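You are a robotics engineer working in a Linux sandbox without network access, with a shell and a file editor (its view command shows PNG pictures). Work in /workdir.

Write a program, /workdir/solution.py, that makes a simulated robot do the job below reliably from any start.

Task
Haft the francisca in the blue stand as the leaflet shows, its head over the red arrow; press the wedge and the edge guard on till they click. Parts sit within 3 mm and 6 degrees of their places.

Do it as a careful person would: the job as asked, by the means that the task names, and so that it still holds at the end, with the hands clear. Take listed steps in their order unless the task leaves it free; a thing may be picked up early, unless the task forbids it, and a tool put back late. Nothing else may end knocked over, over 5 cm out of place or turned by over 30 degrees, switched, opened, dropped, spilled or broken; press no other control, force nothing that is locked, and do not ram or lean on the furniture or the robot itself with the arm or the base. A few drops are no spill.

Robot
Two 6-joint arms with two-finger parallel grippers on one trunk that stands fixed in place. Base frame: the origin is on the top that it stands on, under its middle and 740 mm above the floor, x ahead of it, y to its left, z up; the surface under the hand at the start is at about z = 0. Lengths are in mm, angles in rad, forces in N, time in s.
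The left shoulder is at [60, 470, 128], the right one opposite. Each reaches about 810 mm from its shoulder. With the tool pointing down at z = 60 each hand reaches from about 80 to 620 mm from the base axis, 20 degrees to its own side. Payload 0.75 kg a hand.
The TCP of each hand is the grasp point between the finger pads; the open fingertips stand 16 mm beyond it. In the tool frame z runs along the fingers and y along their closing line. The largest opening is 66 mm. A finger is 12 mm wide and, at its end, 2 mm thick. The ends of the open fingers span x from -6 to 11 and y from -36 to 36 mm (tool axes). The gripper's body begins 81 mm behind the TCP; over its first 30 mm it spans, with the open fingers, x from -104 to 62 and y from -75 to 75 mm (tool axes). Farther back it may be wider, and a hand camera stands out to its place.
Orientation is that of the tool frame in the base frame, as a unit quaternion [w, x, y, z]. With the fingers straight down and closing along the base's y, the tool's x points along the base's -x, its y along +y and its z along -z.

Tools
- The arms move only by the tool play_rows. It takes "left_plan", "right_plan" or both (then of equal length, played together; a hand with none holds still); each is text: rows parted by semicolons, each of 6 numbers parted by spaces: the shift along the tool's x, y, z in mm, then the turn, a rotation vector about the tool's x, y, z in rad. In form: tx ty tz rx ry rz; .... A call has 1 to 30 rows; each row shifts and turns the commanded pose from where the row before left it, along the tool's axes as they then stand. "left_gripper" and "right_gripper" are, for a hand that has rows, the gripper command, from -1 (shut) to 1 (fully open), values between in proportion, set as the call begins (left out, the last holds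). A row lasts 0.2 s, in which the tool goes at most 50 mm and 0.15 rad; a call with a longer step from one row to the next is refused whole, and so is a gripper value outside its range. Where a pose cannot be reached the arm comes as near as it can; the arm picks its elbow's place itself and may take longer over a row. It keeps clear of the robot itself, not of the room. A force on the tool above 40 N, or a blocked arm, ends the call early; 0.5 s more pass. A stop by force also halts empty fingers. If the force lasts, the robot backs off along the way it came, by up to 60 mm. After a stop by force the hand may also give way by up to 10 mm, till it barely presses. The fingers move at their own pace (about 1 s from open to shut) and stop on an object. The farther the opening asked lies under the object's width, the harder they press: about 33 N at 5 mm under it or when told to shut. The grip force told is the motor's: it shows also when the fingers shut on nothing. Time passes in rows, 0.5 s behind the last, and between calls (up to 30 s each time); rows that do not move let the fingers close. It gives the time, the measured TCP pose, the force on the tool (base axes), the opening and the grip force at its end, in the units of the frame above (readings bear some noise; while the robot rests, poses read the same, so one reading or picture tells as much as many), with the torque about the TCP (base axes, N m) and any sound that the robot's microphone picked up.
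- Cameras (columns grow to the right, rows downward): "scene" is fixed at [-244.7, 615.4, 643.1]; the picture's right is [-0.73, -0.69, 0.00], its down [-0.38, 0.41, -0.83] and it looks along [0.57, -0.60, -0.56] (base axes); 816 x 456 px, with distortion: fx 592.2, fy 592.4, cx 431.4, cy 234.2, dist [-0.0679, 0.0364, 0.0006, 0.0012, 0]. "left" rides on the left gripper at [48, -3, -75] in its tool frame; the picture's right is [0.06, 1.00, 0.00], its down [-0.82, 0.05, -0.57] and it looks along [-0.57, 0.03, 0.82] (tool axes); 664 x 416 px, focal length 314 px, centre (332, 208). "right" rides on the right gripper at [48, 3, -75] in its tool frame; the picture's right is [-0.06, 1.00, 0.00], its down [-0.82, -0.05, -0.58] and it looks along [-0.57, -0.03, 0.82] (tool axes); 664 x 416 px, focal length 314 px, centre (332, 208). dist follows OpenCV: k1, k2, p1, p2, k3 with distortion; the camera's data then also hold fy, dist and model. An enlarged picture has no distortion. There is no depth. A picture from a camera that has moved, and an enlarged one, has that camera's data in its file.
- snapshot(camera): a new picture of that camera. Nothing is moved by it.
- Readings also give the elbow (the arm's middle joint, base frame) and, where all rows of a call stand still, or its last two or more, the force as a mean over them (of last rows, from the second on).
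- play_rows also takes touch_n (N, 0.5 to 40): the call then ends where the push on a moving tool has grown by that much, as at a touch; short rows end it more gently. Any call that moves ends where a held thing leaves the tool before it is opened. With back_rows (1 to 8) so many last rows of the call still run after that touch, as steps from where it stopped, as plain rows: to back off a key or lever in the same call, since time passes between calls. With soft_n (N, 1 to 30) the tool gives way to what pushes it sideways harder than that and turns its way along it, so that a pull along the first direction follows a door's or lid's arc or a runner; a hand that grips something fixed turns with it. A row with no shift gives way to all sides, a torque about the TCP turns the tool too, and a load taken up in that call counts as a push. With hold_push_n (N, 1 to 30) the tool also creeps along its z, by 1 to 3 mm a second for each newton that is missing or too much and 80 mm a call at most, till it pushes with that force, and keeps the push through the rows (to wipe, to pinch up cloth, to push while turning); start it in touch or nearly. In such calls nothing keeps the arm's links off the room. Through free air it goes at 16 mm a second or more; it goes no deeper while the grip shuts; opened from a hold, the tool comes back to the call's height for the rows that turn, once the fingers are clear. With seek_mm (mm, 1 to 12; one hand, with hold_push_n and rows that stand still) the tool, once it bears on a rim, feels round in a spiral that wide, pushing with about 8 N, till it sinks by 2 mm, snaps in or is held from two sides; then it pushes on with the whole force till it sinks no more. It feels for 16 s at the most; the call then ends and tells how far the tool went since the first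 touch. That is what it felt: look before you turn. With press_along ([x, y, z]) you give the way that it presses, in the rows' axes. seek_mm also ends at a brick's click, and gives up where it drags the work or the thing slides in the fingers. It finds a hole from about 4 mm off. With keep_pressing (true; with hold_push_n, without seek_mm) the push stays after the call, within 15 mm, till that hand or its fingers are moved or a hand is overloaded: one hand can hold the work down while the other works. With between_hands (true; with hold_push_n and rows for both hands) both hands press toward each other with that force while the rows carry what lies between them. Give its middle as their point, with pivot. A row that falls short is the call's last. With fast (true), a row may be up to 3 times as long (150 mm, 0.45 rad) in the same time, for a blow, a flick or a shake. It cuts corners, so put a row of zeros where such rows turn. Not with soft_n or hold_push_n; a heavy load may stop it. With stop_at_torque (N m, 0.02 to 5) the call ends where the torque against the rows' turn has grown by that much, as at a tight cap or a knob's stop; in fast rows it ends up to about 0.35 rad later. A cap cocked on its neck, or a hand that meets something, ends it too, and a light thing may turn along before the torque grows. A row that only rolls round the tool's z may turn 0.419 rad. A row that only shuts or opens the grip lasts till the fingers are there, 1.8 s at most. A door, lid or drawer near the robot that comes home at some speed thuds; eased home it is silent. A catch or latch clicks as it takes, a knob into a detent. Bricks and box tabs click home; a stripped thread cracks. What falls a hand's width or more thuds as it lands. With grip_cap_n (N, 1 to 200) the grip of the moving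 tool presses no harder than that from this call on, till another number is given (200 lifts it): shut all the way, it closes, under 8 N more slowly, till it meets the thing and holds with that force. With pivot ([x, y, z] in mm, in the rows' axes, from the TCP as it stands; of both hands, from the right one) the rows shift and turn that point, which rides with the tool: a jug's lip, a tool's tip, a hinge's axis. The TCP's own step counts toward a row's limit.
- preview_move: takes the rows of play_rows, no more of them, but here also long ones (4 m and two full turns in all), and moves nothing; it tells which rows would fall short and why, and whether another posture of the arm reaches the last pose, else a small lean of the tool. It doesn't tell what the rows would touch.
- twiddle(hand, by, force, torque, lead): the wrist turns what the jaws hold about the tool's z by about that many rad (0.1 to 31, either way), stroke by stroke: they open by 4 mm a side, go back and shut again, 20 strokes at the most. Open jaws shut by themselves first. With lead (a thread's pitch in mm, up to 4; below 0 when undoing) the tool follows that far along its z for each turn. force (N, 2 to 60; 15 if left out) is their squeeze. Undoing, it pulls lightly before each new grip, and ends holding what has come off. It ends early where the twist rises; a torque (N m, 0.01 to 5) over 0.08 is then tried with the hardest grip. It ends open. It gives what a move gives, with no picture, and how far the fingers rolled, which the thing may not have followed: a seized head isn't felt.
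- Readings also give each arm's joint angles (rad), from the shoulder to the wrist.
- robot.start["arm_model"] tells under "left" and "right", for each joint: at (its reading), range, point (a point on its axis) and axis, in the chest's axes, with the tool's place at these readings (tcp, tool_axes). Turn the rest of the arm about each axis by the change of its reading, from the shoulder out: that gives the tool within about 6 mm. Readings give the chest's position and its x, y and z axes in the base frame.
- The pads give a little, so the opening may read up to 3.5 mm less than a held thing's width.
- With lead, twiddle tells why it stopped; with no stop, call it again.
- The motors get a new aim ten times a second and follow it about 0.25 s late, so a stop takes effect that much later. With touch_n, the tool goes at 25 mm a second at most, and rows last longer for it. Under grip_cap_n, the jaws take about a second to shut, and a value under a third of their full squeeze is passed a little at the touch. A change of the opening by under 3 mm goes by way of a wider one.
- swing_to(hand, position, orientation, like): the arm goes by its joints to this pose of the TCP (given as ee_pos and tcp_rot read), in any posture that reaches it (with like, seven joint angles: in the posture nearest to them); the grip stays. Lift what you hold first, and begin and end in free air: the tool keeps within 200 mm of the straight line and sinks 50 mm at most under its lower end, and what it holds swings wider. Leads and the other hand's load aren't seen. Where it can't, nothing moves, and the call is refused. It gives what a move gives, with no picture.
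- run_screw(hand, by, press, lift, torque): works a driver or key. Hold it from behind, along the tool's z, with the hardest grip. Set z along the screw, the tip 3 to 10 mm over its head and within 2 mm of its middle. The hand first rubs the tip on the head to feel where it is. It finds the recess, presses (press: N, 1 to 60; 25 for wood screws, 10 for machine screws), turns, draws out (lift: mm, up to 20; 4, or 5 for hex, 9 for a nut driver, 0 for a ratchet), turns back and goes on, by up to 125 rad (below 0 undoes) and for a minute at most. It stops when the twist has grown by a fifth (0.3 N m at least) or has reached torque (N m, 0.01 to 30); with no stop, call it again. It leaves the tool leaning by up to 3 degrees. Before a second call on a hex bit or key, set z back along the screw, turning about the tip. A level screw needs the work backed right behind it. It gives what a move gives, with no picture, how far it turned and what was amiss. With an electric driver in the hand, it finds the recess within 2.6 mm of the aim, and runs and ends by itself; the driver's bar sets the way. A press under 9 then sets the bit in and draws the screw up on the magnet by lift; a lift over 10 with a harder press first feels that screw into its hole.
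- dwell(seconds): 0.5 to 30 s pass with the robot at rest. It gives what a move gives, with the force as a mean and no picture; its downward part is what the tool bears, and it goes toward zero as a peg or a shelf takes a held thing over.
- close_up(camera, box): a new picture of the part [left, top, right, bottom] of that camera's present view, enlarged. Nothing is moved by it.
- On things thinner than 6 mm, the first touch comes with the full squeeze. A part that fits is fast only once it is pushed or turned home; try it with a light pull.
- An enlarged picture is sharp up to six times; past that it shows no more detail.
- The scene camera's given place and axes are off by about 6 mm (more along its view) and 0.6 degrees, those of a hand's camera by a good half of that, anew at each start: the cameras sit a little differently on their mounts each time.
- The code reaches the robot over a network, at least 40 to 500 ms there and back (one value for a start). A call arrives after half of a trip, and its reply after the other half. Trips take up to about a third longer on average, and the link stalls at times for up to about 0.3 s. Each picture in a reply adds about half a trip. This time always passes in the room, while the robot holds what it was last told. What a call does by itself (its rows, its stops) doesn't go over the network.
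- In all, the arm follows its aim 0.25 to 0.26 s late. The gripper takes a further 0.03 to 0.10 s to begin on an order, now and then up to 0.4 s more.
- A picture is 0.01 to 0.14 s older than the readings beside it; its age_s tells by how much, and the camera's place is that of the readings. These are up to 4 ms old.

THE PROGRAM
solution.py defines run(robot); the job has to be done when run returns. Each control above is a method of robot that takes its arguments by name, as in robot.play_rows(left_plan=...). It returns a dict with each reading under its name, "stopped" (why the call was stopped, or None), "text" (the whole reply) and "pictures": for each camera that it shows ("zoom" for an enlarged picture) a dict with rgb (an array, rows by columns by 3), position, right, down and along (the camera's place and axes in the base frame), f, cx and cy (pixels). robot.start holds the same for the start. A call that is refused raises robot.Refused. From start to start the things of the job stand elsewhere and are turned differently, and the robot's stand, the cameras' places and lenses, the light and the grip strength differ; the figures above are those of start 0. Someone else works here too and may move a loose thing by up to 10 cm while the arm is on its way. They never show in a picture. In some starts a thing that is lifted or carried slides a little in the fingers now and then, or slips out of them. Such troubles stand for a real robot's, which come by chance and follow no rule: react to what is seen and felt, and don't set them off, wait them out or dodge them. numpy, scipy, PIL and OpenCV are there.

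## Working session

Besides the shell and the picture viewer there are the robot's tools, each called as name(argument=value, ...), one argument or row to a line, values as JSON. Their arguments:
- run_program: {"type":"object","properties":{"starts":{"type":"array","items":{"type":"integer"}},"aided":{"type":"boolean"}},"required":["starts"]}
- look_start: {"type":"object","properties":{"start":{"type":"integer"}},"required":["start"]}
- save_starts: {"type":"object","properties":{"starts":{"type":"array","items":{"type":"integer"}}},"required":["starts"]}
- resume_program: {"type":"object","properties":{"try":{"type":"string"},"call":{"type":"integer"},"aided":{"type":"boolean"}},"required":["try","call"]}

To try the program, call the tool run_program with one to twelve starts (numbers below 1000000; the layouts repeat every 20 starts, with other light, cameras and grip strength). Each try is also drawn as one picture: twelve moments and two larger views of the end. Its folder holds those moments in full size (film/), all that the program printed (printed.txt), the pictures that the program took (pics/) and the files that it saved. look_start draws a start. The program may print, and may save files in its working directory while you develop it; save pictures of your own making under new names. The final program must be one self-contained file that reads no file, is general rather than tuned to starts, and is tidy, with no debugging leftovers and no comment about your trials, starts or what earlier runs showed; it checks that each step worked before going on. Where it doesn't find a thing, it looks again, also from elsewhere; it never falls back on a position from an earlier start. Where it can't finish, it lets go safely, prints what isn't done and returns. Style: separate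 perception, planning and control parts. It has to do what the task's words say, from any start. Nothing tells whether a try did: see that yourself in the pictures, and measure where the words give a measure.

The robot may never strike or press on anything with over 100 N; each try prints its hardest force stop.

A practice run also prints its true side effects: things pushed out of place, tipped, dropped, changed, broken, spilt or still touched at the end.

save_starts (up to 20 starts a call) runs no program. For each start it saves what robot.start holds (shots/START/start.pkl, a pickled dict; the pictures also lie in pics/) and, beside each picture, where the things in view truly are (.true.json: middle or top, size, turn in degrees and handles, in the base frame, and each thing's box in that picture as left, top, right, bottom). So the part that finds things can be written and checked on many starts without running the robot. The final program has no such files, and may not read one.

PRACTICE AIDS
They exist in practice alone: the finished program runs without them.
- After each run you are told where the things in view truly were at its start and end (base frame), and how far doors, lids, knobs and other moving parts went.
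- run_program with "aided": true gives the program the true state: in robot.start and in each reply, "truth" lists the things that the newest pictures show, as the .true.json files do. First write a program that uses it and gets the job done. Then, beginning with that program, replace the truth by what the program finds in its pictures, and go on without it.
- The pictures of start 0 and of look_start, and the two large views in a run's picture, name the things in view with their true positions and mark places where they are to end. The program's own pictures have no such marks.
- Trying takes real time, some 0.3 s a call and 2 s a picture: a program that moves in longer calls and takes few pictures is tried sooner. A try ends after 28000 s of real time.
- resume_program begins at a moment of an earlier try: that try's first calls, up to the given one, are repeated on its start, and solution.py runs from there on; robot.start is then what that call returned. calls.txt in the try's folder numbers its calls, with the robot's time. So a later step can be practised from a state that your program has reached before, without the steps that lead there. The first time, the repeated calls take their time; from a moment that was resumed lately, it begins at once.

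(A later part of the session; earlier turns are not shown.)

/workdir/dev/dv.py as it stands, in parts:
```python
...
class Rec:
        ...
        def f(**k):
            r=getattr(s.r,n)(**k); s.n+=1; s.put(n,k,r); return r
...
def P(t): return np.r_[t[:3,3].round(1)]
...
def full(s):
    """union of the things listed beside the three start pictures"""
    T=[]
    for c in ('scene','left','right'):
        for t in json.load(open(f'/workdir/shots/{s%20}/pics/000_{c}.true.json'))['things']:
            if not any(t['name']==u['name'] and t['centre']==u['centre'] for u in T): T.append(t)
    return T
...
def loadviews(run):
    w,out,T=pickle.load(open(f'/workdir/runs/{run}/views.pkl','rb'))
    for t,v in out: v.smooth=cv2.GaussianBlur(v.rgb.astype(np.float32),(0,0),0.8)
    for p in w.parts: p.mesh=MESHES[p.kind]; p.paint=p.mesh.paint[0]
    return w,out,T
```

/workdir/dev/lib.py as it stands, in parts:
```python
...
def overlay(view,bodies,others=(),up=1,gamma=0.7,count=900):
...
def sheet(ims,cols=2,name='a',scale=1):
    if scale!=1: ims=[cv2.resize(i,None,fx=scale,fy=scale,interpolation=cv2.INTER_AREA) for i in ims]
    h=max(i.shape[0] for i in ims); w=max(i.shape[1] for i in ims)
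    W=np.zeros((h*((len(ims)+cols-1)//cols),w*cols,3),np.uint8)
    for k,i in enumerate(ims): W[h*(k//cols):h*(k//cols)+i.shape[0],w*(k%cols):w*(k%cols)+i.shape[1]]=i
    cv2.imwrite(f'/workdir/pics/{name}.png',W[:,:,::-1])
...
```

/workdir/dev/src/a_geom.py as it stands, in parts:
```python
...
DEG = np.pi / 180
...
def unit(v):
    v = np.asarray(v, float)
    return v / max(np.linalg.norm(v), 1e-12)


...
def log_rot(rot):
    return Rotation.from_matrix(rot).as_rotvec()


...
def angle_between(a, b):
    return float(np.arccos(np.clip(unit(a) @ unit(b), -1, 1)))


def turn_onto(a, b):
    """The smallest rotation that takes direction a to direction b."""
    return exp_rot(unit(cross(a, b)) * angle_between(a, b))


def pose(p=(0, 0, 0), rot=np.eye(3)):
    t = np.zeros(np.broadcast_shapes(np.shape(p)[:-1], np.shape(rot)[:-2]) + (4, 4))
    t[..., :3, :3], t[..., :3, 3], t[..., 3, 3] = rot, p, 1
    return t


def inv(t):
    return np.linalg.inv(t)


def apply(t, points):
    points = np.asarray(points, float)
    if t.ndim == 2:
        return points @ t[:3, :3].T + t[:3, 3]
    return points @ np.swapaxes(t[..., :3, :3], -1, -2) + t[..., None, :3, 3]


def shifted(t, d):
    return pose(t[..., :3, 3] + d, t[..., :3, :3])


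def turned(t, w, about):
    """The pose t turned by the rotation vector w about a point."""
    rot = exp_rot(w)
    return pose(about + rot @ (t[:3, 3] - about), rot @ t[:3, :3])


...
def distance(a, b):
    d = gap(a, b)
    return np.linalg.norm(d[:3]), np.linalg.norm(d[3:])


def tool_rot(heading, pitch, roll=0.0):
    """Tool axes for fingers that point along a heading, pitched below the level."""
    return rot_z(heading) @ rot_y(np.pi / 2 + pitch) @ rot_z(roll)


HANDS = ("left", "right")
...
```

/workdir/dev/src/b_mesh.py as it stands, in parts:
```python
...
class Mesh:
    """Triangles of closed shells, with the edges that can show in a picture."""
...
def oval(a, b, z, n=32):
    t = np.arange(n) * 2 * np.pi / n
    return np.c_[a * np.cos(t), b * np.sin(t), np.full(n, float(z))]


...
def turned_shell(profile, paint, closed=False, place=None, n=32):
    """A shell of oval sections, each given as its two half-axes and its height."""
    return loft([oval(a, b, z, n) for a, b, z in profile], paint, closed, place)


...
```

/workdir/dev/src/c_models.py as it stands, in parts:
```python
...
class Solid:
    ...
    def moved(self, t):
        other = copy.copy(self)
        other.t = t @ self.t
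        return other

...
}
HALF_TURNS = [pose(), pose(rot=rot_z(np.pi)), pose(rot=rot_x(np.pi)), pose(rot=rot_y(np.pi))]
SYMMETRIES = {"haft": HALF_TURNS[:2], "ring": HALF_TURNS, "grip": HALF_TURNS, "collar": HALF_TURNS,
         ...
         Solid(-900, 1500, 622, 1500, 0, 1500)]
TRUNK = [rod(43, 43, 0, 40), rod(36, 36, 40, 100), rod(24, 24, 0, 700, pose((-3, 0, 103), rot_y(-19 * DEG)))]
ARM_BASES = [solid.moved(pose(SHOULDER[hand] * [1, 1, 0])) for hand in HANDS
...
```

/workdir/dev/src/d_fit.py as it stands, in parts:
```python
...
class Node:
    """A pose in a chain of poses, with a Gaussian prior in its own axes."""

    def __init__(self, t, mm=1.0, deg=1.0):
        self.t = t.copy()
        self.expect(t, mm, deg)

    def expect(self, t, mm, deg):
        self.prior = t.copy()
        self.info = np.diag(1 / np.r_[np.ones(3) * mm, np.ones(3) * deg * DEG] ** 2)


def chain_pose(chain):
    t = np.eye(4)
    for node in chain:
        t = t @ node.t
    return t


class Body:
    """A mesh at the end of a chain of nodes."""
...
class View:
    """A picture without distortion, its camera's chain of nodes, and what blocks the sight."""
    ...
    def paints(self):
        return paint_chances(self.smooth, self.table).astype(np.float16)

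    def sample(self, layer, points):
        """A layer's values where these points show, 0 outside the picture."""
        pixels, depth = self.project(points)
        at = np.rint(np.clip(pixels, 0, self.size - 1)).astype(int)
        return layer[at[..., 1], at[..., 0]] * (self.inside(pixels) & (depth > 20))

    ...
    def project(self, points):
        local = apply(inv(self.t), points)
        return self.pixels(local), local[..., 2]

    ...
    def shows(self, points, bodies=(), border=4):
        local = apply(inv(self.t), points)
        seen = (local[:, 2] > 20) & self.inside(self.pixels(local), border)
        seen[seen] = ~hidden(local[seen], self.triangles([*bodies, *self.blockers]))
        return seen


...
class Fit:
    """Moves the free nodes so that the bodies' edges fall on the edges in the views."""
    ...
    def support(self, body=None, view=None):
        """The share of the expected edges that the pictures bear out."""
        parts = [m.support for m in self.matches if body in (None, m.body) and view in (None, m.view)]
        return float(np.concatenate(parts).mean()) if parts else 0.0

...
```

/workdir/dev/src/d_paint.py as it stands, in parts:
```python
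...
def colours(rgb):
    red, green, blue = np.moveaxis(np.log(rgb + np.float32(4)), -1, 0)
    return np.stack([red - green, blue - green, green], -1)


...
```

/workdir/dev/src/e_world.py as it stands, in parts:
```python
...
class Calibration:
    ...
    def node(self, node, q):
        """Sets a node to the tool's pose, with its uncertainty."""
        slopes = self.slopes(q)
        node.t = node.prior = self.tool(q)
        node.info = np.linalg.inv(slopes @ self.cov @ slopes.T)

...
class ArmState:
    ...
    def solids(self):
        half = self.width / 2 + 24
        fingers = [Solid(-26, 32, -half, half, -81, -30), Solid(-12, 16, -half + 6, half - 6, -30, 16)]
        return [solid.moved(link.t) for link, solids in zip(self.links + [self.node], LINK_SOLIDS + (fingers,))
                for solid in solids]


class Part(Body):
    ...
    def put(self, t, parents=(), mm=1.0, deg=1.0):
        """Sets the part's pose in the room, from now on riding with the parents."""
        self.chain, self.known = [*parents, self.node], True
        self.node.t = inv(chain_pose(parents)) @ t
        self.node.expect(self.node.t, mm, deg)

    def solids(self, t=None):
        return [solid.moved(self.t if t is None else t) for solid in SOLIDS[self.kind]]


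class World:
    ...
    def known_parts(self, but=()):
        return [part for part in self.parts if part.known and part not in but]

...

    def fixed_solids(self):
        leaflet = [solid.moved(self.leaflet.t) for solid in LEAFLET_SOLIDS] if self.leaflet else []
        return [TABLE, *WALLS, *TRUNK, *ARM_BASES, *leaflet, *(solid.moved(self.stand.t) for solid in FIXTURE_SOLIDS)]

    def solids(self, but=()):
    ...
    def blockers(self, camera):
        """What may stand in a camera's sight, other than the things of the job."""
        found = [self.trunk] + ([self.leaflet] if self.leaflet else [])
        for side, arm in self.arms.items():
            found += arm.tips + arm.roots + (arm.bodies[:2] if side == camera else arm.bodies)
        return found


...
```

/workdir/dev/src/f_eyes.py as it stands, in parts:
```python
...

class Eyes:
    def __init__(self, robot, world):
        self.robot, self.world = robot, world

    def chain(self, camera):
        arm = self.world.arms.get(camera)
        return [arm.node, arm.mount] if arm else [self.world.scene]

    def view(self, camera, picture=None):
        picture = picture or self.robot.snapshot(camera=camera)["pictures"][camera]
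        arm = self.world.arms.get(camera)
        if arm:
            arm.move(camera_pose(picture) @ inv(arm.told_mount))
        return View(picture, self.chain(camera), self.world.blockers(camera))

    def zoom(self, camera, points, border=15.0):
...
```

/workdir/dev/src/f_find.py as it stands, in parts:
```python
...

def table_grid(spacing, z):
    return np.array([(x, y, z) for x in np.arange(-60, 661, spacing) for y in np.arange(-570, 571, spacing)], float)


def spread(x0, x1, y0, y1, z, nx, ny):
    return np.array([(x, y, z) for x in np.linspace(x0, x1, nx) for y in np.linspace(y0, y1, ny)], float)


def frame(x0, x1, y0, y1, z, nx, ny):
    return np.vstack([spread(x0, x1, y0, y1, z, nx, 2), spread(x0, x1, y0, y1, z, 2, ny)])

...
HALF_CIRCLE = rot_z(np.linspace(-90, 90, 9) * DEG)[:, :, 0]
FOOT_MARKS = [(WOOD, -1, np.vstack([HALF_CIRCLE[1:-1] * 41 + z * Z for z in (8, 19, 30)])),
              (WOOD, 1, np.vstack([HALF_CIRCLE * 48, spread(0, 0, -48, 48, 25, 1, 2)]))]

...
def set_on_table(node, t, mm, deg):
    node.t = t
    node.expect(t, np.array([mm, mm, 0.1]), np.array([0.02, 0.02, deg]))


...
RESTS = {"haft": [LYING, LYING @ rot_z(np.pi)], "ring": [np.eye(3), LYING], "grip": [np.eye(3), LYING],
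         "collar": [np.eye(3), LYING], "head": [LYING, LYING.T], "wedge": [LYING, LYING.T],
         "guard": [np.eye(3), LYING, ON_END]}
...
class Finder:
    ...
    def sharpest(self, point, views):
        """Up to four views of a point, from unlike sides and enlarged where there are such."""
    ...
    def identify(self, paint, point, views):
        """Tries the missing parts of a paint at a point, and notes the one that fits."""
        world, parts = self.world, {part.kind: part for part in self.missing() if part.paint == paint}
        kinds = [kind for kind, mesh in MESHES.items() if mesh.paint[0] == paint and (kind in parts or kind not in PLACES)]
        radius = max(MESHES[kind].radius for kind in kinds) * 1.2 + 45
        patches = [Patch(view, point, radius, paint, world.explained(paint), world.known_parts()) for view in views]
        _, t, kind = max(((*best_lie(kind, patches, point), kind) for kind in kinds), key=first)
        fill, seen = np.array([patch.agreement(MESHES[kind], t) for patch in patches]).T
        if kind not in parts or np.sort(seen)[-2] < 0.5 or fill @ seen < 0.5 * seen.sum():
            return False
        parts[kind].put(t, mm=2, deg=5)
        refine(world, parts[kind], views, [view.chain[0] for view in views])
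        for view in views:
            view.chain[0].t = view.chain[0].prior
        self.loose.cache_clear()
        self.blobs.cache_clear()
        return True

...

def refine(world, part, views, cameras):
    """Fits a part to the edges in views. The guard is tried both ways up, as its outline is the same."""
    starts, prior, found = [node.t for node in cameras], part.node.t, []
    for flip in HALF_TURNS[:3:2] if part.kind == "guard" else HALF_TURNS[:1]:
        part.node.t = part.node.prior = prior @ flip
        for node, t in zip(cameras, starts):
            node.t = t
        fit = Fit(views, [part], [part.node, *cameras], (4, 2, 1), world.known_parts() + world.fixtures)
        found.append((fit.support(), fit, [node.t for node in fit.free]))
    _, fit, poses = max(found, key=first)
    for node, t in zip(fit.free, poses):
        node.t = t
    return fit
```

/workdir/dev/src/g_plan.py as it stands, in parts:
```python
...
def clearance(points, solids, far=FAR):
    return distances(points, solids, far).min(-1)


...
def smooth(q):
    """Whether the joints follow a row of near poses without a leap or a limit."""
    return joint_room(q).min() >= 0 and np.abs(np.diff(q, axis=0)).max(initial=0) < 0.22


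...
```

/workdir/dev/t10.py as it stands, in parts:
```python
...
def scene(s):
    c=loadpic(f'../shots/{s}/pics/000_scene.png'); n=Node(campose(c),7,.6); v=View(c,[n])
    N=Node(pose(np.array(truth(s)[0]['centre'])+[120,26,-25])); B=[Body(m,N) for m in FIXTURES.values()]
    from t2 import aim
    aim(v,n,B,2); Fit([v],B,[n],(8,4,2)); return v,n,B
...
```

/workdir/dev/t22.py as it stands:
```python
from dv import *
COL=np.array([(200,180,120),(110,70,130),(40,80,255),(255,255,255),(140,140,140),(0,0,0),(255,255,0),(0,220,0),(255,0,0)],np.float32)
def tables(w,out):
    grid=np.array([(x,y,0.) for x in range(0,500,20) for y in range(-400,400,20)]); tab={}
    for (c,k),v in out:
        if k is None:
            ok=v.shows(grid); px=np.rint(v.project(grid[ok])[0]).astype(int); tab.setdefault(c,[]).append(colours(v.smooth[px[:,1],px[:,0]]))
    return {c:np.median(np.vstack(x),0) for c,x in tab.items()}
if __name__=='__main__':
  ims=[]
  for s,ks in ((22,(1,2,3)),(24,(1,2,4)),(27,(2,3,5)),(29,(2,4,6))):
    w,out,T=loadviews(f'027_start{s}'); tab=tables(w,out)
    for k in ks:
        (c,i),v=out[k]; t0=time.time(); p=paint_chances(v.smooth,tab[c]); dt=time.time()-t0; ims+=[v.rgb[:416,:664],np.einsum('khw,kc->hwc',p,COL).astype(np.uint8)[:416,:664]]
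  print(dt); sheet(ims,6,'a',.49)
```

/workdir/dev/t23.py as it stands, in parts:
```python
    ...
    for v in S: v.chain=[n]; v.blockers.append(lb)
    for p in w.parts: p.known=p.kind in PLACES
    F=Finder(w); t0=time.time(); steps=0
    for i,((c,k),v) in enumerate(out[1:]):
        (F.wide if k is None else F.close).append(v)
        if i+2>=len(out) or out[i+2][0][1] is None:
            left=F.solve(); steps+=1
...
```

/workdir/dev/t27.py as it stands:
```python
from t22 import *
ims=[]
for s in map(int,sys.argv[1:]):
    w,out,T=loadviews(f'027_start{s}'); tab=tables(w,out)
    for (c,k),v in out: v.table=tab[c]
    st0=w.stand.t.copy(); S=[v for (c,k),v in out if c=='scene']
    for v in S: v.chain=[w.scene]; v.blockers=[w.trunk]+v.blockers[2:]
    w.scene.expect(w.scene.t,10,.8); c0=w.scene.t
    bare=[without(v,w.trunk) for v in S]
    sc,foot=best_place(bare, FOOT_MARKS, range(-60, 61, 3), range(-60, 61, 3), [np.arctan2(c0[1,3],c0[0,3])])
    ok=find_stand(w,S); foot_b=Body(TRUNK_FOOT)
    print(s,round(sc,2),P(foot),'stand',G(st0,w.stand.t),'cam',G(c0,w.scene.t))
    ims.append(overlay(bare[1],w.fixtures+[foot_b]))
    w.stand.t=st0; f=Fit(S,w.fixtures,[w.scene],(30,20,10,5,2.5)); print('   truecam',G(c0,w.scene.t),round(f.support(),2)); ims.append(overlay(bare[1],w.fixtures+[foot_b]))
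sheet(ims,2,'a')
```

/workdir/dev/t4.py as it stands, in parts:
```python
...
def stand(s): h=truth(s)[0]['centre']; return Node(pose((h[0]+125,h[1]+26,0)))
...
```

View /workdir/pics/a.png

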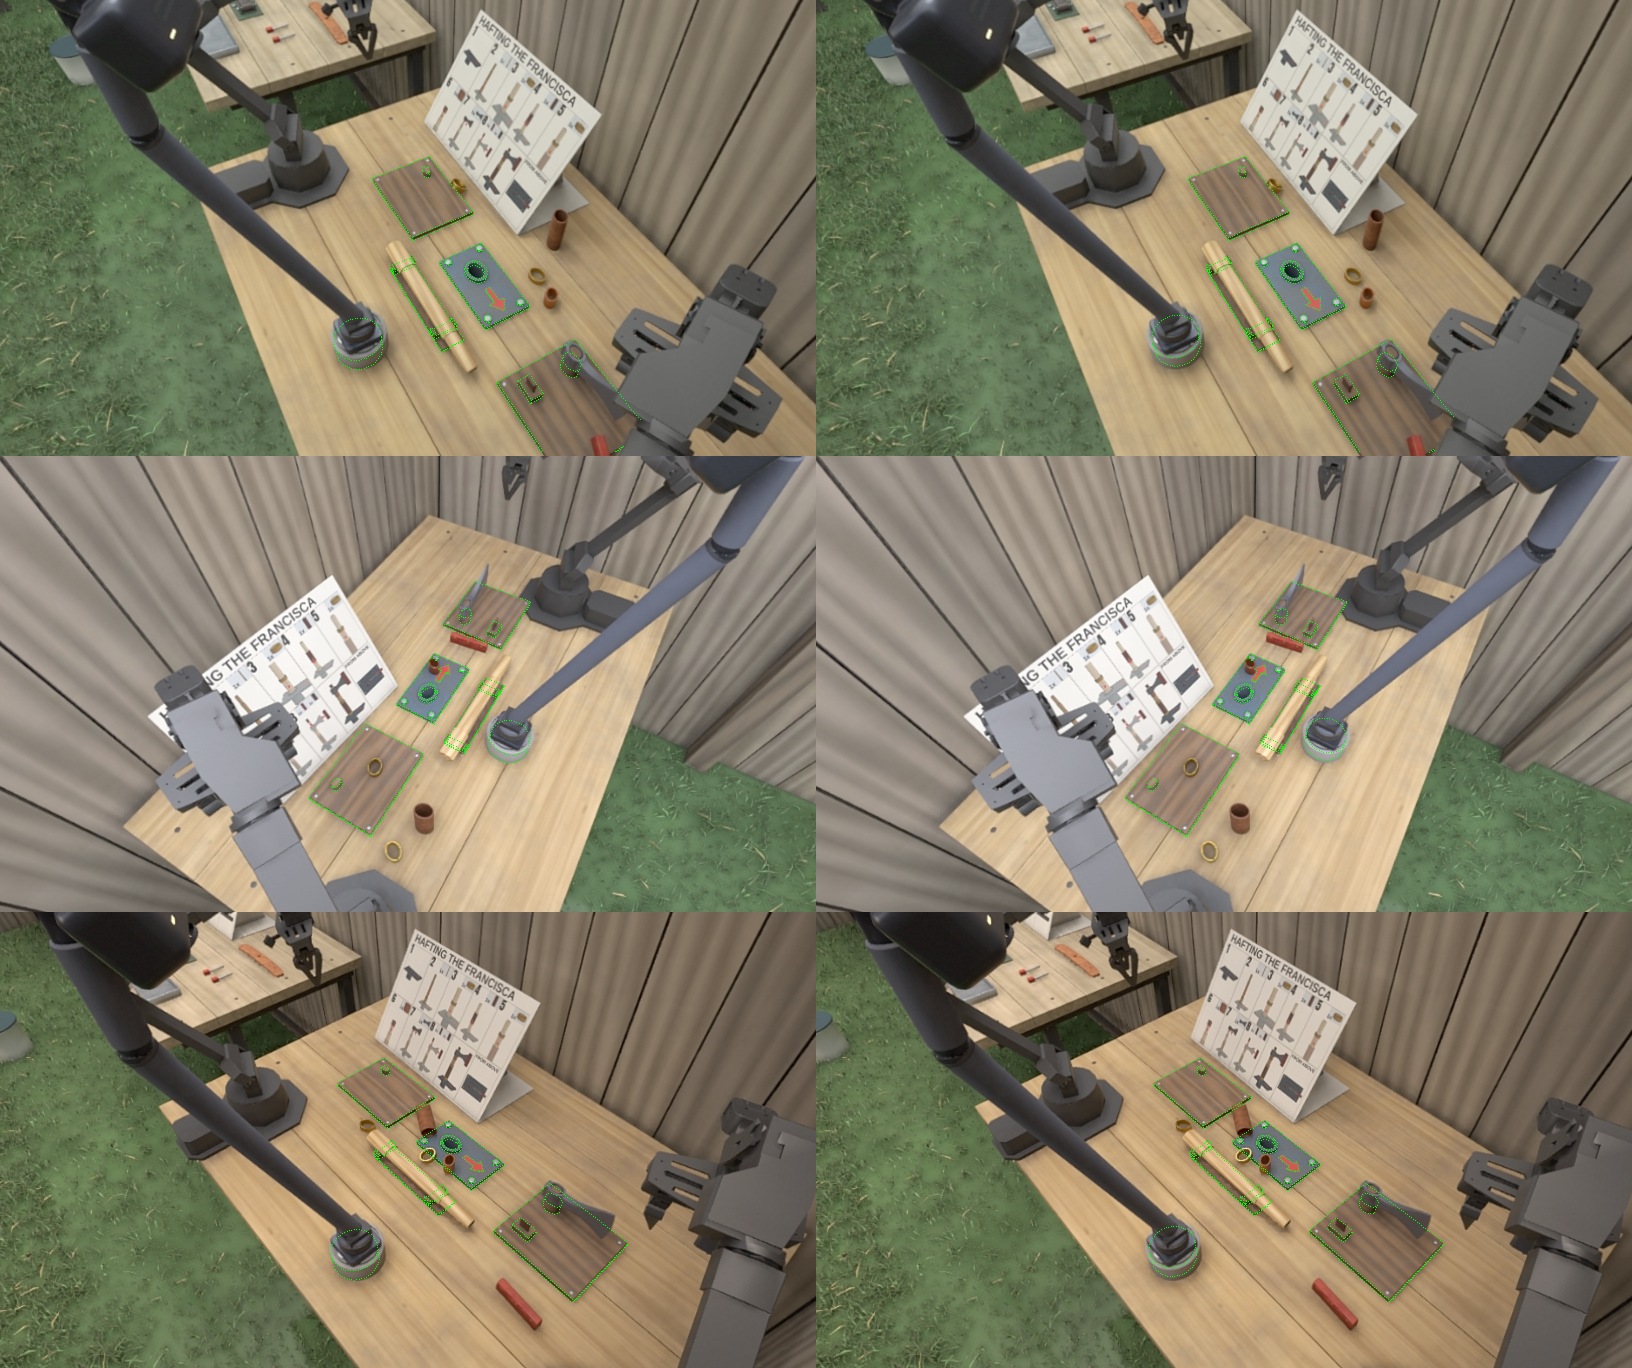

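```bash
cd /workdir/dev; cat > t28.py <<'EOF'
from t22 import *
ims=[];V=[]
for s in range(20,30):
    w,out,T=loadviews(f'027_start{s}'); S=[v for (c,k),v in out if c=='scene']
    for v in S: v.chain=[w.scene]; v.blockers=v.blockers[2:]
    w.scene.expect(w.scene.t,10,.8); Fit(S,w.fixtures,[w.scene],(30,20,10,5,2.5)); v=S[1]; V.append(v)
for r,h in ((42,35),(44,35),(45,35),(45,40),(46,40),(45,30),(47,35),(45,45)):
    n=Node(pose(),np.array([5,5,.01]),.01); b=Body(Mesh(turned_shell([(r,r,0),(r,r,h)],STEEL)),n); f=Fit(V,[b],[n],(8,5,3)); print(r,h,round(f.support(),3),P(n.t))
b=Body(Mesh(turned_shell([(45,45,0),(45,45,35)],STEEL)))
for v in V:
    px,d=v.project(np.array([0,0,20.])); r=int(90*v.f/d); c=np.rint(px).astype(int); im=overlay(v,[b],up=4,count=60); ims.append(cv2.resize(np.pad(im,((800,800),(800,800),(0,0)))[4*(c[1]+200-r):4*(c[1]+200+r),4*(c[0]+200-r):4*(c[0]+200+r)],(300,300),interpolation=cv2.INTER_AREA))
    for u in v.project(oval(45,45,0,16))[0]: cv2.circle(ims[-1],tuple(int(x) for x in (u-c+r+.5)*150/r),1,(255,0,0),-1)
sheet(ims,5,'a')
EOF
python3 t28.py
```

```text
42 35 0.263 [-0.1 -0.  -0. ]
44 35 0.274 [-4.3  2.   0. ]
45 35 0.283 [-3.9  1.   0. ]
45 40 0.336 [-4.6 -0.2 -0. ]
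46 40 0.344 [-3.8 -0.2 -0. ]
45 30 0.253 [-2.7  3.9  0. ]
47 35 0.271 [-1.5  2.9  0. ]
45 45 0.323 [-5.2 -1.7 -0. ]
```

View /workdir/pics/a.png

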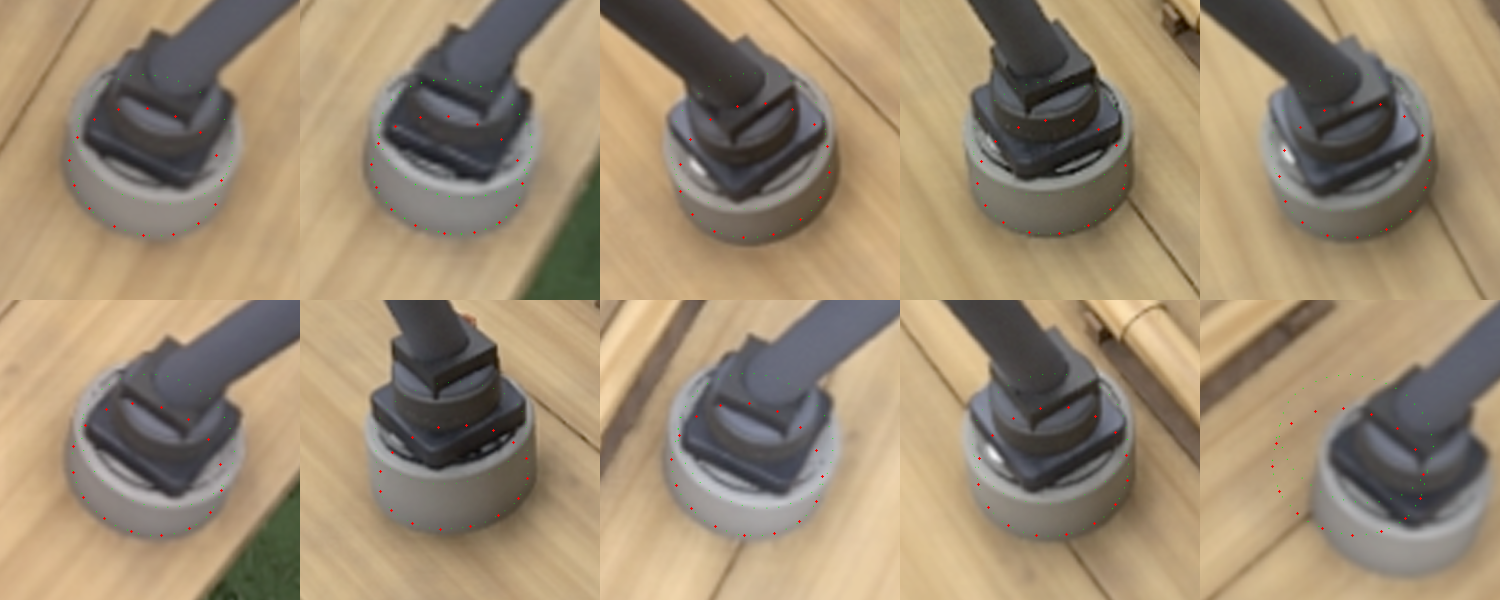

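```bash
cd /workdir/dev; sed -i 's/for r,h in .*/for r,h in ((48,40),(49,40),(50,40),(49,43),(50,43),(49,46),(50,46),(51,43)):/; s/for s in range(20,30)/for s in range(20,29)/' t28.py; python3 t28.py
```

```text
48 40 0.376 [-0.9  0.3 -0. ]
49 40 0.441 [0.5 0.1 0. ]
50 40 0.473 [0.8 0.3 0. ]
49 43 0.474 [-0.2 -0.1 -0. ]
50 43 0.549 [0.5 0.4 0. ]
49 46 0.379 [-0.6 -0.9 -0. ]
50 46 0.484 [ 0.3  0.1 -0. ]
51 43 0.436 [1.  0.7 0. ]
```

```bash
cd /workdir/dev; sed -i 's/TRUNK_FOOT = .*/TRUNK_FOOT = Mesh(turned_shell([(50, 50, 0), (50, 50, 43)], STEEL))/; s/TRUNK = \[rod(43, 43, 0, 40), rod(36, 36, 40, 100)/TRUNK = [rod(50, 50, 0, 44), Solid(-36, 36, -36, 36, 44, 100, 15)/' src/c_models.py
sed -i 's/HALF_CIRCLE\[1:-1\] \* 41 + z \* Z for z in (8, 19, 30)/HALF_CIRCLE[1:-1] * 48 + z * Z for z in (8, 22, 36)/; s/HALF_CIRCLE \* 48, spread(0, 0, -48, 48, 25, 1, 2)/HALF_CIRCLE * 56, spread(0, 0, -56, 56, 25, 1, 2)/' src/f_find.py
python3 t27.py 20 21 22 23 24 25 26 27 28 29 | grep -v truecam
```

```text
20 0.88 [3. 3. 0.] stand [-0.7  0.8 -0.   0.  -0.   0.2] cam [-4.6 -0.9 -8.2  0.   0.2 -0.3]
21 0.88 [ 0. 18.  0.] stand [-0.9 -0.8  0.   0.  -0.  -0. ] cam [-0.  -0.2  5.4  0.4  0.3 -0.4]
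22 0.81 [-6. 12.  0.] stand [-1.2  2.8  0.  -0.   0.   0.4] cam [ 2.  11.9 -2.9  0.7  0.3 -0.2]
23 0.76 [0. 3. 0.] stand [-0.5 -2.2  0.  -0.  -0.  -0.1] cam [ 0.8  7.2  3.4  0.4 -0.1  0.2]
24 0.77 [18.  9.  0.] stand [-0.5 -0.1 -0.  -0.   0.   0.2] cam [ -4.8   9.1 -12.    0.   -0.6  -0. ]
25 0.87 [0. 3. 0.] stand [-0.3 -1.7 -0.   0.   0.  -0.3] cam [-0.5  3.2 -8.3  0.3  0.1  0.1]
26 0.77 [-3.  3.  0.] stand [ 0.   1.1 -0.   0.  -0.   0.2] cam [-0.7  1.1  9.  -0.   0.1  0. ]
27 0.89 [-12.   0.   0.] stand [-1.3  1.   0.   0.  -0.   0.4] cam [-2.9  1.2 24.4  0.1 -0.3 -0.3]
28 0.78 [0. 9. 0.] stand [-0.1  0.2 -0.   0.   0.  -0. ] cam [ -1.2   1.2 -10.5   0.1   0.3  -0.4]
29 0.89 [-30.  15.   0.] stand [ 0.6 -2.2  0.  -0.   0.  -0.3] cam [ 0.6 -5.3  4.9  0.9 -0.5 -0. ]
```

```bash
cd /workdir/dev; cat > t29.py <<'EOF'
from t22 import *
ims=[]
for s in (20,21,23,24,26,29):
    w,out,T=loadviews(f'027_start{s}'); true=pickle.load(open(f'../runs/027_start{s}/fitted.pkl','rb')); t=true[-1]; row=[]
    print(s,[ (x['centre'],x['yaw'],x['tilt']) for x in T if 'guard' in x['name']],t[:3,2])
    for (c,k),v in out:
        if k==7:
            px,d=v.project(t[:3,3]); r=int(65*v.f/d); c=np.rint(px).astype(int); im=np.pad(v.rgb,((400,400),(400,400),(0,0)))[c[1]+400-r:c[1]+400+r,c[0]+400-r:c[0]+400+r]; row.append(cv2.resize((255*(im/255)**.7).astype(np.uint8),(260,260),interpolation=cv2.INTER_AREA))
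    ims+=(row+[np.zeros((260,260,3),np.uint8)]*3)[:3]
sheet(ims,6,'a')
for s in range(20): print(s,[ (x['centre'],x['yaw'],x['tilt']) for x in full(s) if 'guard' in x['name']])
EOF
python3 t29.py
```

```text
20 [([249.0, -484.0, 14.0], -28.0, 0)] [0.01 0.02 1.  ]
21 [([442.0, -46.0, 19.0], -24.0, 6)] [0.1  0.02 0.99]
23 [([97.0, -302.0, 14.0], -6.0, 0)] [0.   0.03 1.  ]
24 [([240.0, -391.0, 22.0], 68.0, 9)] [-0.13 -0.08  0.99]
26 [([483.0, -117.0, 14.0], -74.0, 0)] [-0.01 -0.01  1.  ]
29 [([156.0, -341.0, 21.0], -127.0, 11)] [-0.18  0.01  0.98]
0 [([249.0, -484.0, 14.0], -28.0, 0)]
1 [([442.0, -46.0, 19.0], -24.0, 6)]
2 [([147.0, -265.0, 14.0], 86.0, 0)]
3 [([97.0, -302.0, 14.0], -6.0, 0)]
4 [([240.0, -391.0, 22.0], 68.0, 9)]
5 [([233.0, -374.0, 14.0], 90.0, 0)]
6 [([483.0, -117.0, 14.0], -74.0, 0)]
7 [([204.0, -207.0, 14.0], 6.0, 0)]
8 [([338.0, -93.0, 14.0], 105.0, 0)]
9 [([156.0, -341.0, 21.0], -127.0, 11)]
10 [([196.0, -126.0, 22.0], -127.0, 0)]
11 [([89.0, 1.0, 14.0], -106.0, 0)]
12 [([377.0, -67.0, 14.0], -100.0, 0)]
13 [([135.0, -229.0, 14.0], 106.0, 0)]
14 [([374.0, -192.0, 14.0], 174.0, 0)]
15 [([420.0, -78.0, 14.0], -65.0, 0)]
16 [([397.0, -88.0, 14.0], -66.0, 0)]
17 [([157.0, -257.0, 14.0], 134.0, 0)]
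18 [([338.0, -455.0, 14.0], 177.0, 0)]
19 [([246.0, -295.0, 8.0], 113.0, 90)]
```

View /workdir/pics/a.png

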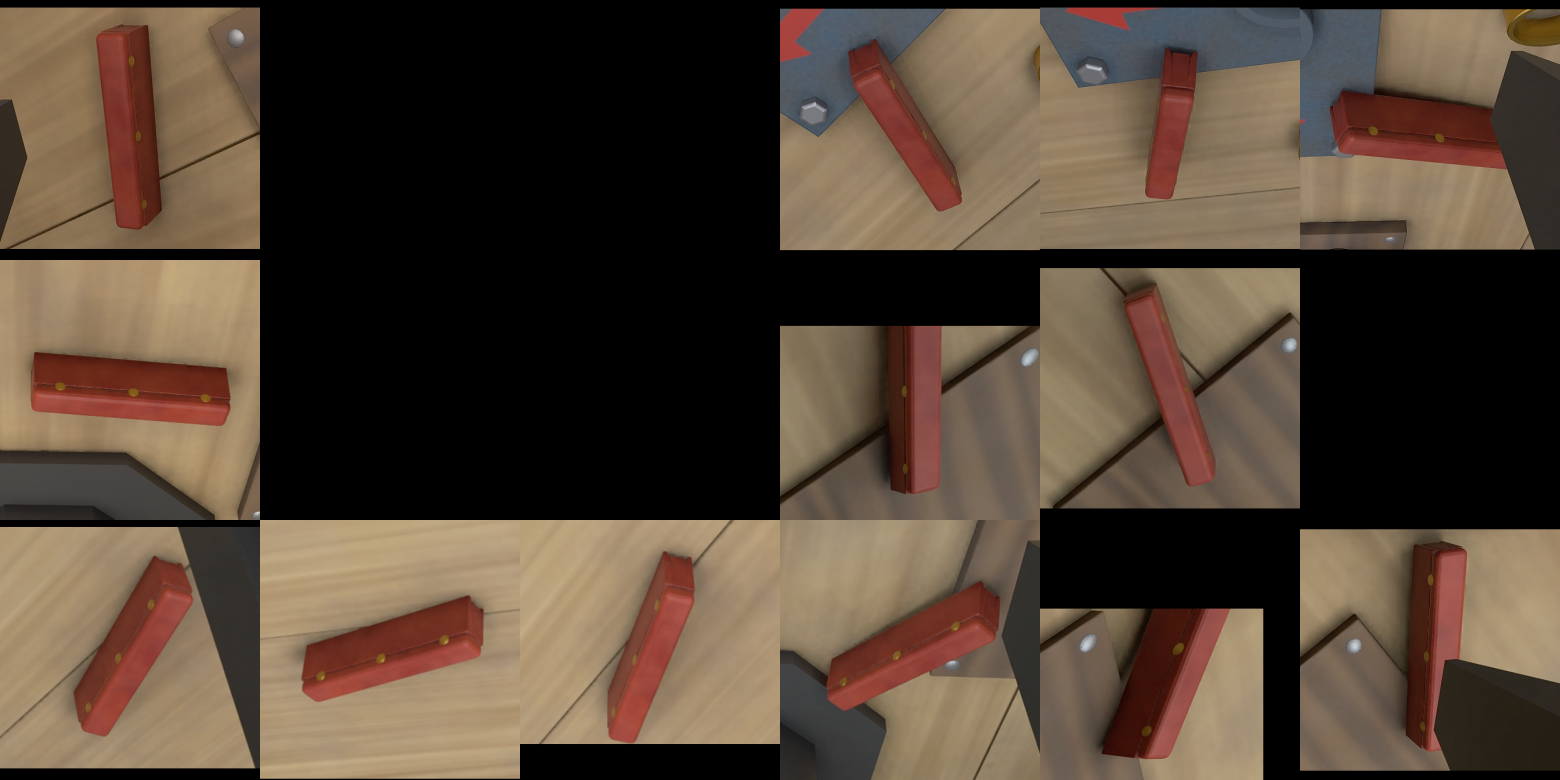

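```bash
cd /workdir/dev; python3 - <<'EOF'
p='src/f_find.py'; s=open(p).read()
s=s.replace('''def table_grid(spacing, z):
    return np.array([(x, y, z) for x in np.arange(-60, 661, spacing) for y in np.arange(-570, 571, spacing)], float)


def spread(x0, x1, y0, y1, z, nx, ny):
    return np.array([(x, y, z) for x in np.linspace(x0, x1, nx) for y in np.linspace(y0, y1, ny)], float)


''','')
i=s.index('def refine(')
s=s[:i]+'''RIVETS = np.array([[(x + dx, 7.5, 7 + dz) for dx in range(-3, 4) for dz in range(-2, 3)] for x in (-36, 0, 36)])


def spine_evidence(guard, views):
    """Above 0 where the brass rivets show on the side that is taken for the guard's spine."""
    evidence = 0.2 * guard.t[2, 2]
    for view in views:
        eye = unit(apply(inv(guard.t), view.t[:3, 3]))
        for sign in (1, -1):
            brass = view.sample(view.paints[BRASS], apply(guard.t, RIVETS * [1, np.sign(eye[1]), sign]))
            evidence += sign * float(brass.max(1).sum()) * min(2 * abs(eye[1]), 1)
    return evidence


def refine(world, part, views):
    """Fits a part to the edges in frozen views, and turns the guard the right way up."""
    cameras = list(dict.fromkeys(view.chain[0] for view in views))
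    for _ in range(2):
        Fit(views, [part], [part.node, *cameras], (4, 2, 1), world.known_parts() + world.fixtures)
        if part.kind != "guard" or spine_evidence(part, views) > 0:
            break
        part.put(part.t @ HALF_TURNS[2], mm=2, deg=5)
    for camera in cameras:
        camera.t = camera.prior


def lay_flat(world, part):
    """Sets a part down flat where it is nearly so, has even ground and leans on no other part."""
    t, mesh = part.t, part.mesh
    up = max((sign * t[:3, :3] @ rest[2] for rest in RESTS[part.kind] for sign in (1, -1)), key=lambda v: v[2])
    flat = turned(t, log_rot(turn_onto(up, Z)), apply(t, mesh.middle))
    points = apply(flat, mesh.v)
    ground = world.ground(points)
    rise = ground.max() - points[:, 2].min()
    others = [solid for other in world.known_parts([part]) for solid in other.solids()]
    if (angle_between(up, Z) * mesh.radius < 5.5 and np.ptp(ground) < 1 and abs(rise) < 7
            and clearance(apply(t, PART_POINTS[part.kind]), others) > 3):
        part.put(shifted(flat, rise * Z), mm=[3, 3, 0.3], deg=[0.5, 0.5, 8])
'''
s=s.replace('''        parts[kind].put(t, mm=2, deg=5)
        refine(world, parts[kind], views, [view.chain[0] for view in views])
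        for view in views:
            view.chain[0].t = view.chain[0].prior
''','''        parts[kind].put(t, mm=2, deg=5)
        refine(world, parts[kind], views)
        parts[kind].put(parts[kind].t, mm=2.5, deg=6)
''')
s=s.replace("node.expect(t, np.array([mm, mm, 0.1]), np.array([0.02, 0.02, deg]))","node.expect(t, [mm, mm, 0.1], [0.02, 0.02, deg])")
open(p,'w').write(s)

p='src/a_geom.py'; s=open(p).read()
s=s.replace('''def tool_rot(''','''def spread(x0, x1, y0, y1, z, nx, ny):
    """A level grid of points."""
    return np.array([(x, y, z) for x in np.linspace(x0, x1, nx) for y in np.linspace(y0, y1, ny)], float)


def tool_rot(''')
open(p,'w').write(s)

p='src/d_fit.py'; s=open(p).read()
s=s.replace('''    """A pose in a chain of poses, with a Gaussian prior in its own axes."""''','''    """A pose in a chain of poses, with a Gaussian prior."""''')
s=s.replace('''        self.prior = t.copy()
        self.info = np.diag(1 / np.r_[np.ones(3) * mm, np.ones(3) * deg * DEG] ** 2)
''','''        """Sets the prior, with its spreads along and about the axes of the node before it."""
        axes = np.kron(np.eye(2), t[:3, :3])
        self.prior = t.copy()
        self.info = axes.T @ np.diag(1 / np.r_[np.ones(3) * mm, np.ones(3) * deg * DEG] ** 2) @ axes
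''')
open(p,'w').write(s)

p='src/e_world.py'; s=open(p).read()
s=s.replace('''    def fixed_solids(self):
        leaflet = [solid.moved(self.leaflet.t) for solid in LEAFLET_SOLIDS] if self.leaflet else []
        return [TABLE, *WALLS, *TRUNK, *ARM_BASES, *leaflet, *(solid.moved(self.stand.t) for solid in FIXTURE_SOLIDS)]
''','''    def fixture_solids(self):
        return [solid.moved(self.stand.t) for solid in FIXTURE_SOLIDS]

    def fixed_solids(self):
        leaflet = [solid.moved(self.leaflet.t) for solid in LEAFLET_SOLIDS] if self.leaflet else []
        return [TABLE, *WALLS, *TRUNK, *ARM_BASES, *leaflet, *self.fixture_solids()]

    def ground(self, points):
        """The height of the table or fixture under each point."""
        heights = np.zeros(len(points))
        for solid in self.fixture_solids():
            top = solid.t[2, 3] + solid.half[2]
            heights = np.maximum(heights, top * (solid.distance(points * [1, 1, 0] + (top - 1) * Z) < 0))
        return heights
''')
open(p,'w').write(s)

p='src/f_eyes.py'; s=open(p).read()
s=s.replace('''class Eyes:
    def __init__(self, robot, world):
        self.robot, self.world = robot, world
''','''class Eyes:
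    """Takes pictures, and keeps the table's colour as each camera sees it."""

    SPOTS = spread(0, 500, -440, 440, 0, 26, 45)

    def __init__(self, robot, world):
        self.robot, self.world, self.samples = robot, world, {camera: np.zeros((0, 3)) for camera in (*HANDS, "scene")}
''')
s=s.replace('''        return View(picture, self.chain(camera), self.world.blockers(camera))
''','''        view = View(picture, self.chain(camera), self.world.blockers(camera))
        if len(self.samples[camera]) < 2500:
            spots = self.SPOTS[self.world.ground(self.SPOTS) == 0]
            u, v = np.rint(view.project(spots[view.shows(spots)])[0]).astype(int).T
            self.samples[camera] = np.vstack([self.samples[camera], colours(view.smooth[v, u])])
        view.table = np.median(self.samples[camera], 0) if len(self.samples[camera]) else np.zeros(3)
        return view
''')
open(p,'w').write(s)

p='t23.py'; s=open(p).read()
s=s.replace("    for p in w.parts:\n        if p.known and p.kind not in PLACES:\n","    for p in w.parts:\n        if p.known and p.kind not in PLACES:\n            lay_flat(w,p)\n            if p.kind=='guard': print('      spine',round(spine_evidence(p,F.sharpest(p.t[:3,3],[v for v in F.wide if v.shows(p.t[None,:3,3])[0]])),2))\n")
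open(p,'w').write(s)
EOF
(python3 t23.py 20 21 22 23 24 > /tmp/a.txt 2>&1 &  python3 t23.py 25 26 27 28 29 > /tmp/b.txt 2>&1; wait); cat /tmp/a.txt /tmp/b.txt
```

```text
20 stand True [-0.7  0.8 -0.   0.  -0.   0.2] leaf True [-2.2 -1.7 -0.  -0.  -0.   0.4] 4.1 1.2
   steps 11 time 16.4 tried 1 missing [] []
      grip [-2.1 -3.5 -1.6  3.3 13.5  5.4] [169.8 241.9  14.6] 90
      spine 0.22
      guard [-0.7  2.1 -0.4 -1.   0.1 -1. ] [ 248.8 -486.2   13.6] 0
21 stand True [-0.9 -0.8  0.   0.  -0.  -0. ] leaf True [-0.7 -1.  -0.  -0.  -0.   0.1] 3.7 1.2
   steps 5 time 12.6 tried 1 missing [] []
      spine 3.31
22 stand True [-1.2  2.8  0.  -0.   0.   0.4] leaf True [-4.4 -3.5 -0.   0.   0.   0.4] 4.0 1.3
   steps 4 time 10.2 tried 0 missing [] []
      ring [ 0.5  1.2 -1.4  7.  -6.3 -4.6] [253.4  88.4  12.7] 11
      grip [ 1.   2.  -1.  -5.6  2.   3.1] [317.6 168.1  21.7] 90
      spine 0.17
23 stand True [-0.5 -2.2  0.  -0.  -0.  -0.1] leaf True [ 3.2  0.1 -0.  -0.   0.  -0.3] 4.0 1.3
   steps 8 time 21.8 tried 4 missing [] []
      spine 0.21
24 stand True [-0.5 -0.1 -0.  -0.   0.   0.2] leaf True [ 0.6 -0.9 -0.  -0.   0.  -0.3] 4.1 1.3
   steps 7 time 19.3 tried 6 missing [] []
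      ring [-2.   2.5  0.6  2.3  0.2 -0.2] [352.8 249.3  13.4] 32
      spine 0.21
      guard [ 0.3  1.1 -1.8  5.5 -1.7 -0.5] [ 240.9 -390.9   20.6] 9
25 stand True [-0.3 -1.7 -0.   0.   0.  -0.3] leaf True [ 4.7  0.1 -0.   0.   0.  -0.3] 3.9 1.2
   steps 11 time 16.7 tried 3 missing [] []
      ring [-0.3  0.2 -2.5  2.2 -1.3  1. ] [460.9 155.4   7. ] 0
      spine 1.54
      guard [-0.6  0.9  3.6 -1.9  2.1 -0. ] [ 233.3 -373.1   13.6] 0
26 stand True [ 0.   1.1 -0.   0.  -0.   0.2] leaf True [-2.  -1.5  0.  -0.   0.   0. ] 4.4 1.4
   steps 5 time 11.3 tried 1 missing [] []
      spine 5.67
27 stand True [-1.3  1.   0.   0.  -0.   0.4] leaf True [-1.5 -3.9 -0.1  0.   0.   1. ] 3.9 1.3
   steps 8 time 25.9 tried 5 missing [] []
      ring [ -2.1   1.   -1.9  -1.2  -2.  -15.6] [ 89.5 323.1   7. ] 0
      grip [ 0.1 -0.4 -1.6  0.3 -0.3 12.8] [ 63.5 252.8  45. ] 0
      spine 9.21
28 stand True [-0.1  0.2 -0.   0.   0.  -0. ] leaf True [-0.1 -0.6 -0.   0.   0.  -0. ] 4.2 1.4
   steps 6 time 13.1 tried 2 missing [] []
      ring [ 1.1  5.5 -0.4  1.8 -1.   4.9] [319.6 221.    7. ] 0
      grip [-2.1 -1.4 -1.7  0.4  0.   2.6] [317.5  11.   45. ] 0
      collar [-0.4 -6.3  0.5 -0.  -0.1 13.3] [153.1 351.9  14. ] 0
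      spine 4.96
29 stand True [ 0.6 -2.2  0.  -0.   0.  -0.3] leaf True [ 3.8  1.4 -0.   0.  -0.  -0.2] 3.7 1.3
   steps 11 time 26.7 tried 7 missing [] []
      ring [ 0.3 -0.4 -2.3  0.9  1.6  1.4] [367.1 161.7   7. ] 0
      spine 3.18
      guard [-0.1  2.5  3.9 -1.9 -0.5 -0.7] [ 154.1 -339.9   22.5] 12
```

```bash
cd /workdir/dev; python3 - <<'EOF'
p='src/f_find.py'; s=open(p).read()
i=s.index('def spine_evidence(')
s=s[:i]+'''def spine_evidence(guard, views):
    """Above 0 where the yellow rivets show on the side that is taken for the guard's spine."""
    evidence = 0.15 * guard.t[2, 2]
    for view in views:
        eye = unit(apply(inv(guard.t), view.t[:3, 3]))
        yellow = np.clip(view.table[1] - colours(view.smooth)[..., 1] - 0.1, 0, 0.4)
        for sign in (1, -1):
            rivets = view.sample(yellow, apply(guard.t, RIVETS * [1, np.sign(eye[1]), sign]))
            evidence += sign * rivets.max(1).sum() * min(2 * abs(eye[1]), 1)
    return evidence


def turn_spine(guard, views):
    """Turns the guard's model over where the views tell so: its outline is the same both ways up."""
    if guard.kind == "guard" and spine_evidence(guard, views) < 0:
        guard.put(guard.t @ HALF_TURNS[2], mm=2, deg=5)


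def rolls(part):
    """The poses that a part may have if it is an oval tube, which looks much alike when rolled."""
    return [part.t @ pose(rot=rot_z(a * DEG)) for a in ((0, 45, 90, 135) if part.kind in TUBES else (0,))]


def best_guess(views, part, guesses, others, cameras=()):
    """Fits a part from each guess and leaves it at the fit that the edges bear out best, or at the first."""
    found, info, starts = [], part.node.info, [camera.t for camera in cameras]
    for k, t in enumerate(guesses):
        part.node.t = part.node.prior = inv(chain_pose(part.chain[:-1])) @ t
        support = Fit(views, [part], [part.node, *cameras], (5, 2.5, 1.2), others, 160).support()
        found.append((support + 0.02 * (k == 0), part.node.t))
        for camera, start in zip(cameras, starts):
            camera.t = start
    support, part.node.t = max(found, key=first)
    part.node.prior = part.node.t
    return support


def lay_flat(world, part):
    """Sets an upright part down flat where it is nearly so, has even ground and leans on no other part."""
    t, mesh = part.t, part.mesh
    up = t[:3, 2] * np.sign(t[2, 2])
    flat = turned(t, log_rot(turn_onto(up, Z)), t[:3, 3])
    points = apply(flat, mesh.v)
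    ground = world.ground(points)
    rise = ground.max() - points[:, 2].min()
    others = [solid for other in world.known_parts([part]) for solid in other.solids()]
    if (angle_between(up, Z) * mesh.radius < 5.5 and np.ptp(ground) < 1 and abs(rise) < 7
            and clearance(apply(t, PART_POINTS[part.kind]), others) > 3):
        part.put(shifted(flat, rise * Z), mm=[3, 3, 0.3], deg=[0.5, 0.5, 8])
'''
s=s.replace("found, info, starts = [], part.node.info, [camera.t for camera in cameras]","found, starts = [], [camera.t for camera in cameras]")
s=s.replace('''        parts[kind].put(t, mm=2, deg=5)
        refine(world, parts[kind], views)
        parts[kind].put(parts[kind].t, mm=2.5, deg=6)
''','''        part, cameras = parts[kind], list(dict.fromkeys(view.chain[0] for view in views))
        part.put(t, mm=2.5, deg=7)
        best_guess(views, part, rolls(part), world.known_parts() + world.fixtures, cameras)
        turn_spine(part, views)
''')
open(p,'w').write(s)
p='src/c_models.py'; s=open(p).read()
s=s.replace('HALF_TURNS = [','TUBES = ("ring", "grip", "collar")\nHALF_TURNS = [')
open(p,'w').write(s)
EOF
(python3 t23.py 20 21 22 23 24 > /tmp/a.txt 2>&1 &  python3 t23.py 25 26 27 28 29 > /tmp/b.txt 2>&1; wait); cat /tmp/a.txt /tmp/b.txt | grep -v stand
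```

```text
   steps 11 time 16.1 tried 1 missing [] []
      ring [ 0.7  1.1  1.7 -2.4  0.5 -5.1] [508.3 -20.    7. ] 0
      grip [  2.6  -1.6  -1.4  -0.3 -11.1 -60.5] [169.7 241.8  19.7] 93
      spine 0.28
      guard [-0.7  2.2 -0.4 -1.   0.1 -0.8] [ 248.7 -486.3   13.6] 0
   steps 5 time 12.4 tried 1 missing [] []
      spine 1.71
   steps 4 time 9.7 tried 0 missing [] []
      ring [ 0.9  2.5 -2.7 15.8 -4.9 -4.8] [253.3  87.2  11.2] 17
      spine -0.06
      guard [   0.3   -0.2    1.3 -179.2    2.9   -0.2] [ 147.1 -265.9   13.4] 180
   steps 8 time 23.7 tried 4 missing [] []
      spine 1.02
   steps 7 time 20.4 tried 6 missing [] []
      spine 0.49
      guard [-0.   1.1 -1.8  5.1 -1.8  0.3] [ 240.7 -391.3   20.6] 9
   steps 11 time 16.1 tried 3 missing [] []
      ring [-0.2 -0.  -2.5  2.2 -1.3  1.1] [461.1 155.5   7. ] 0
      spine 0.65
      guard [-0.2  0.7  3.6 -1.9  2.1 -0.4] [ 233.5 -372.7   13.6] 0
   steps 5 time 11.2 tried 1 missing [] []
      spine 2.99
   steps 8 time 26.9 tried 5 missing [] []
      ring [ -2.3   0.5  -1.9  -1.1  -2.  -16.5] [ 89.9 323.4   7. ] 0
      grip [-0.1 -0.4 -1.6  0.2 -0.3 40.3] [ 63.3 252.8  45. ] 0
      spine 4.06
   steps 6 time 13.3 tried 2 missing [] []
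      ring [ 0.8  4.8 -0.5  1.8 -1.   3.8] [320.2 221.4   7. ] 0
      collar [ -0.7   6.4   0.5  -0.1   0.1 -76.7] [154.2 351.6  14. ] 0
      spine 1.61
      guard [ 2.   2.2  0.4  1.2 -0.3  0.8] [336.5 -91.9  13.6] 0
   steps 11 time 27.4 tried 7 missing [] []
      ring [ 0.3 -0.4 -2.3  0.9  1.6  1.4] [367.1 161.7   7. ] 0
      spine 1.14
      guard [ 0.2  2.5  3.8 -1.9 -0.6 -0.6] [ 154.4 -339.7   22.4] 12
```

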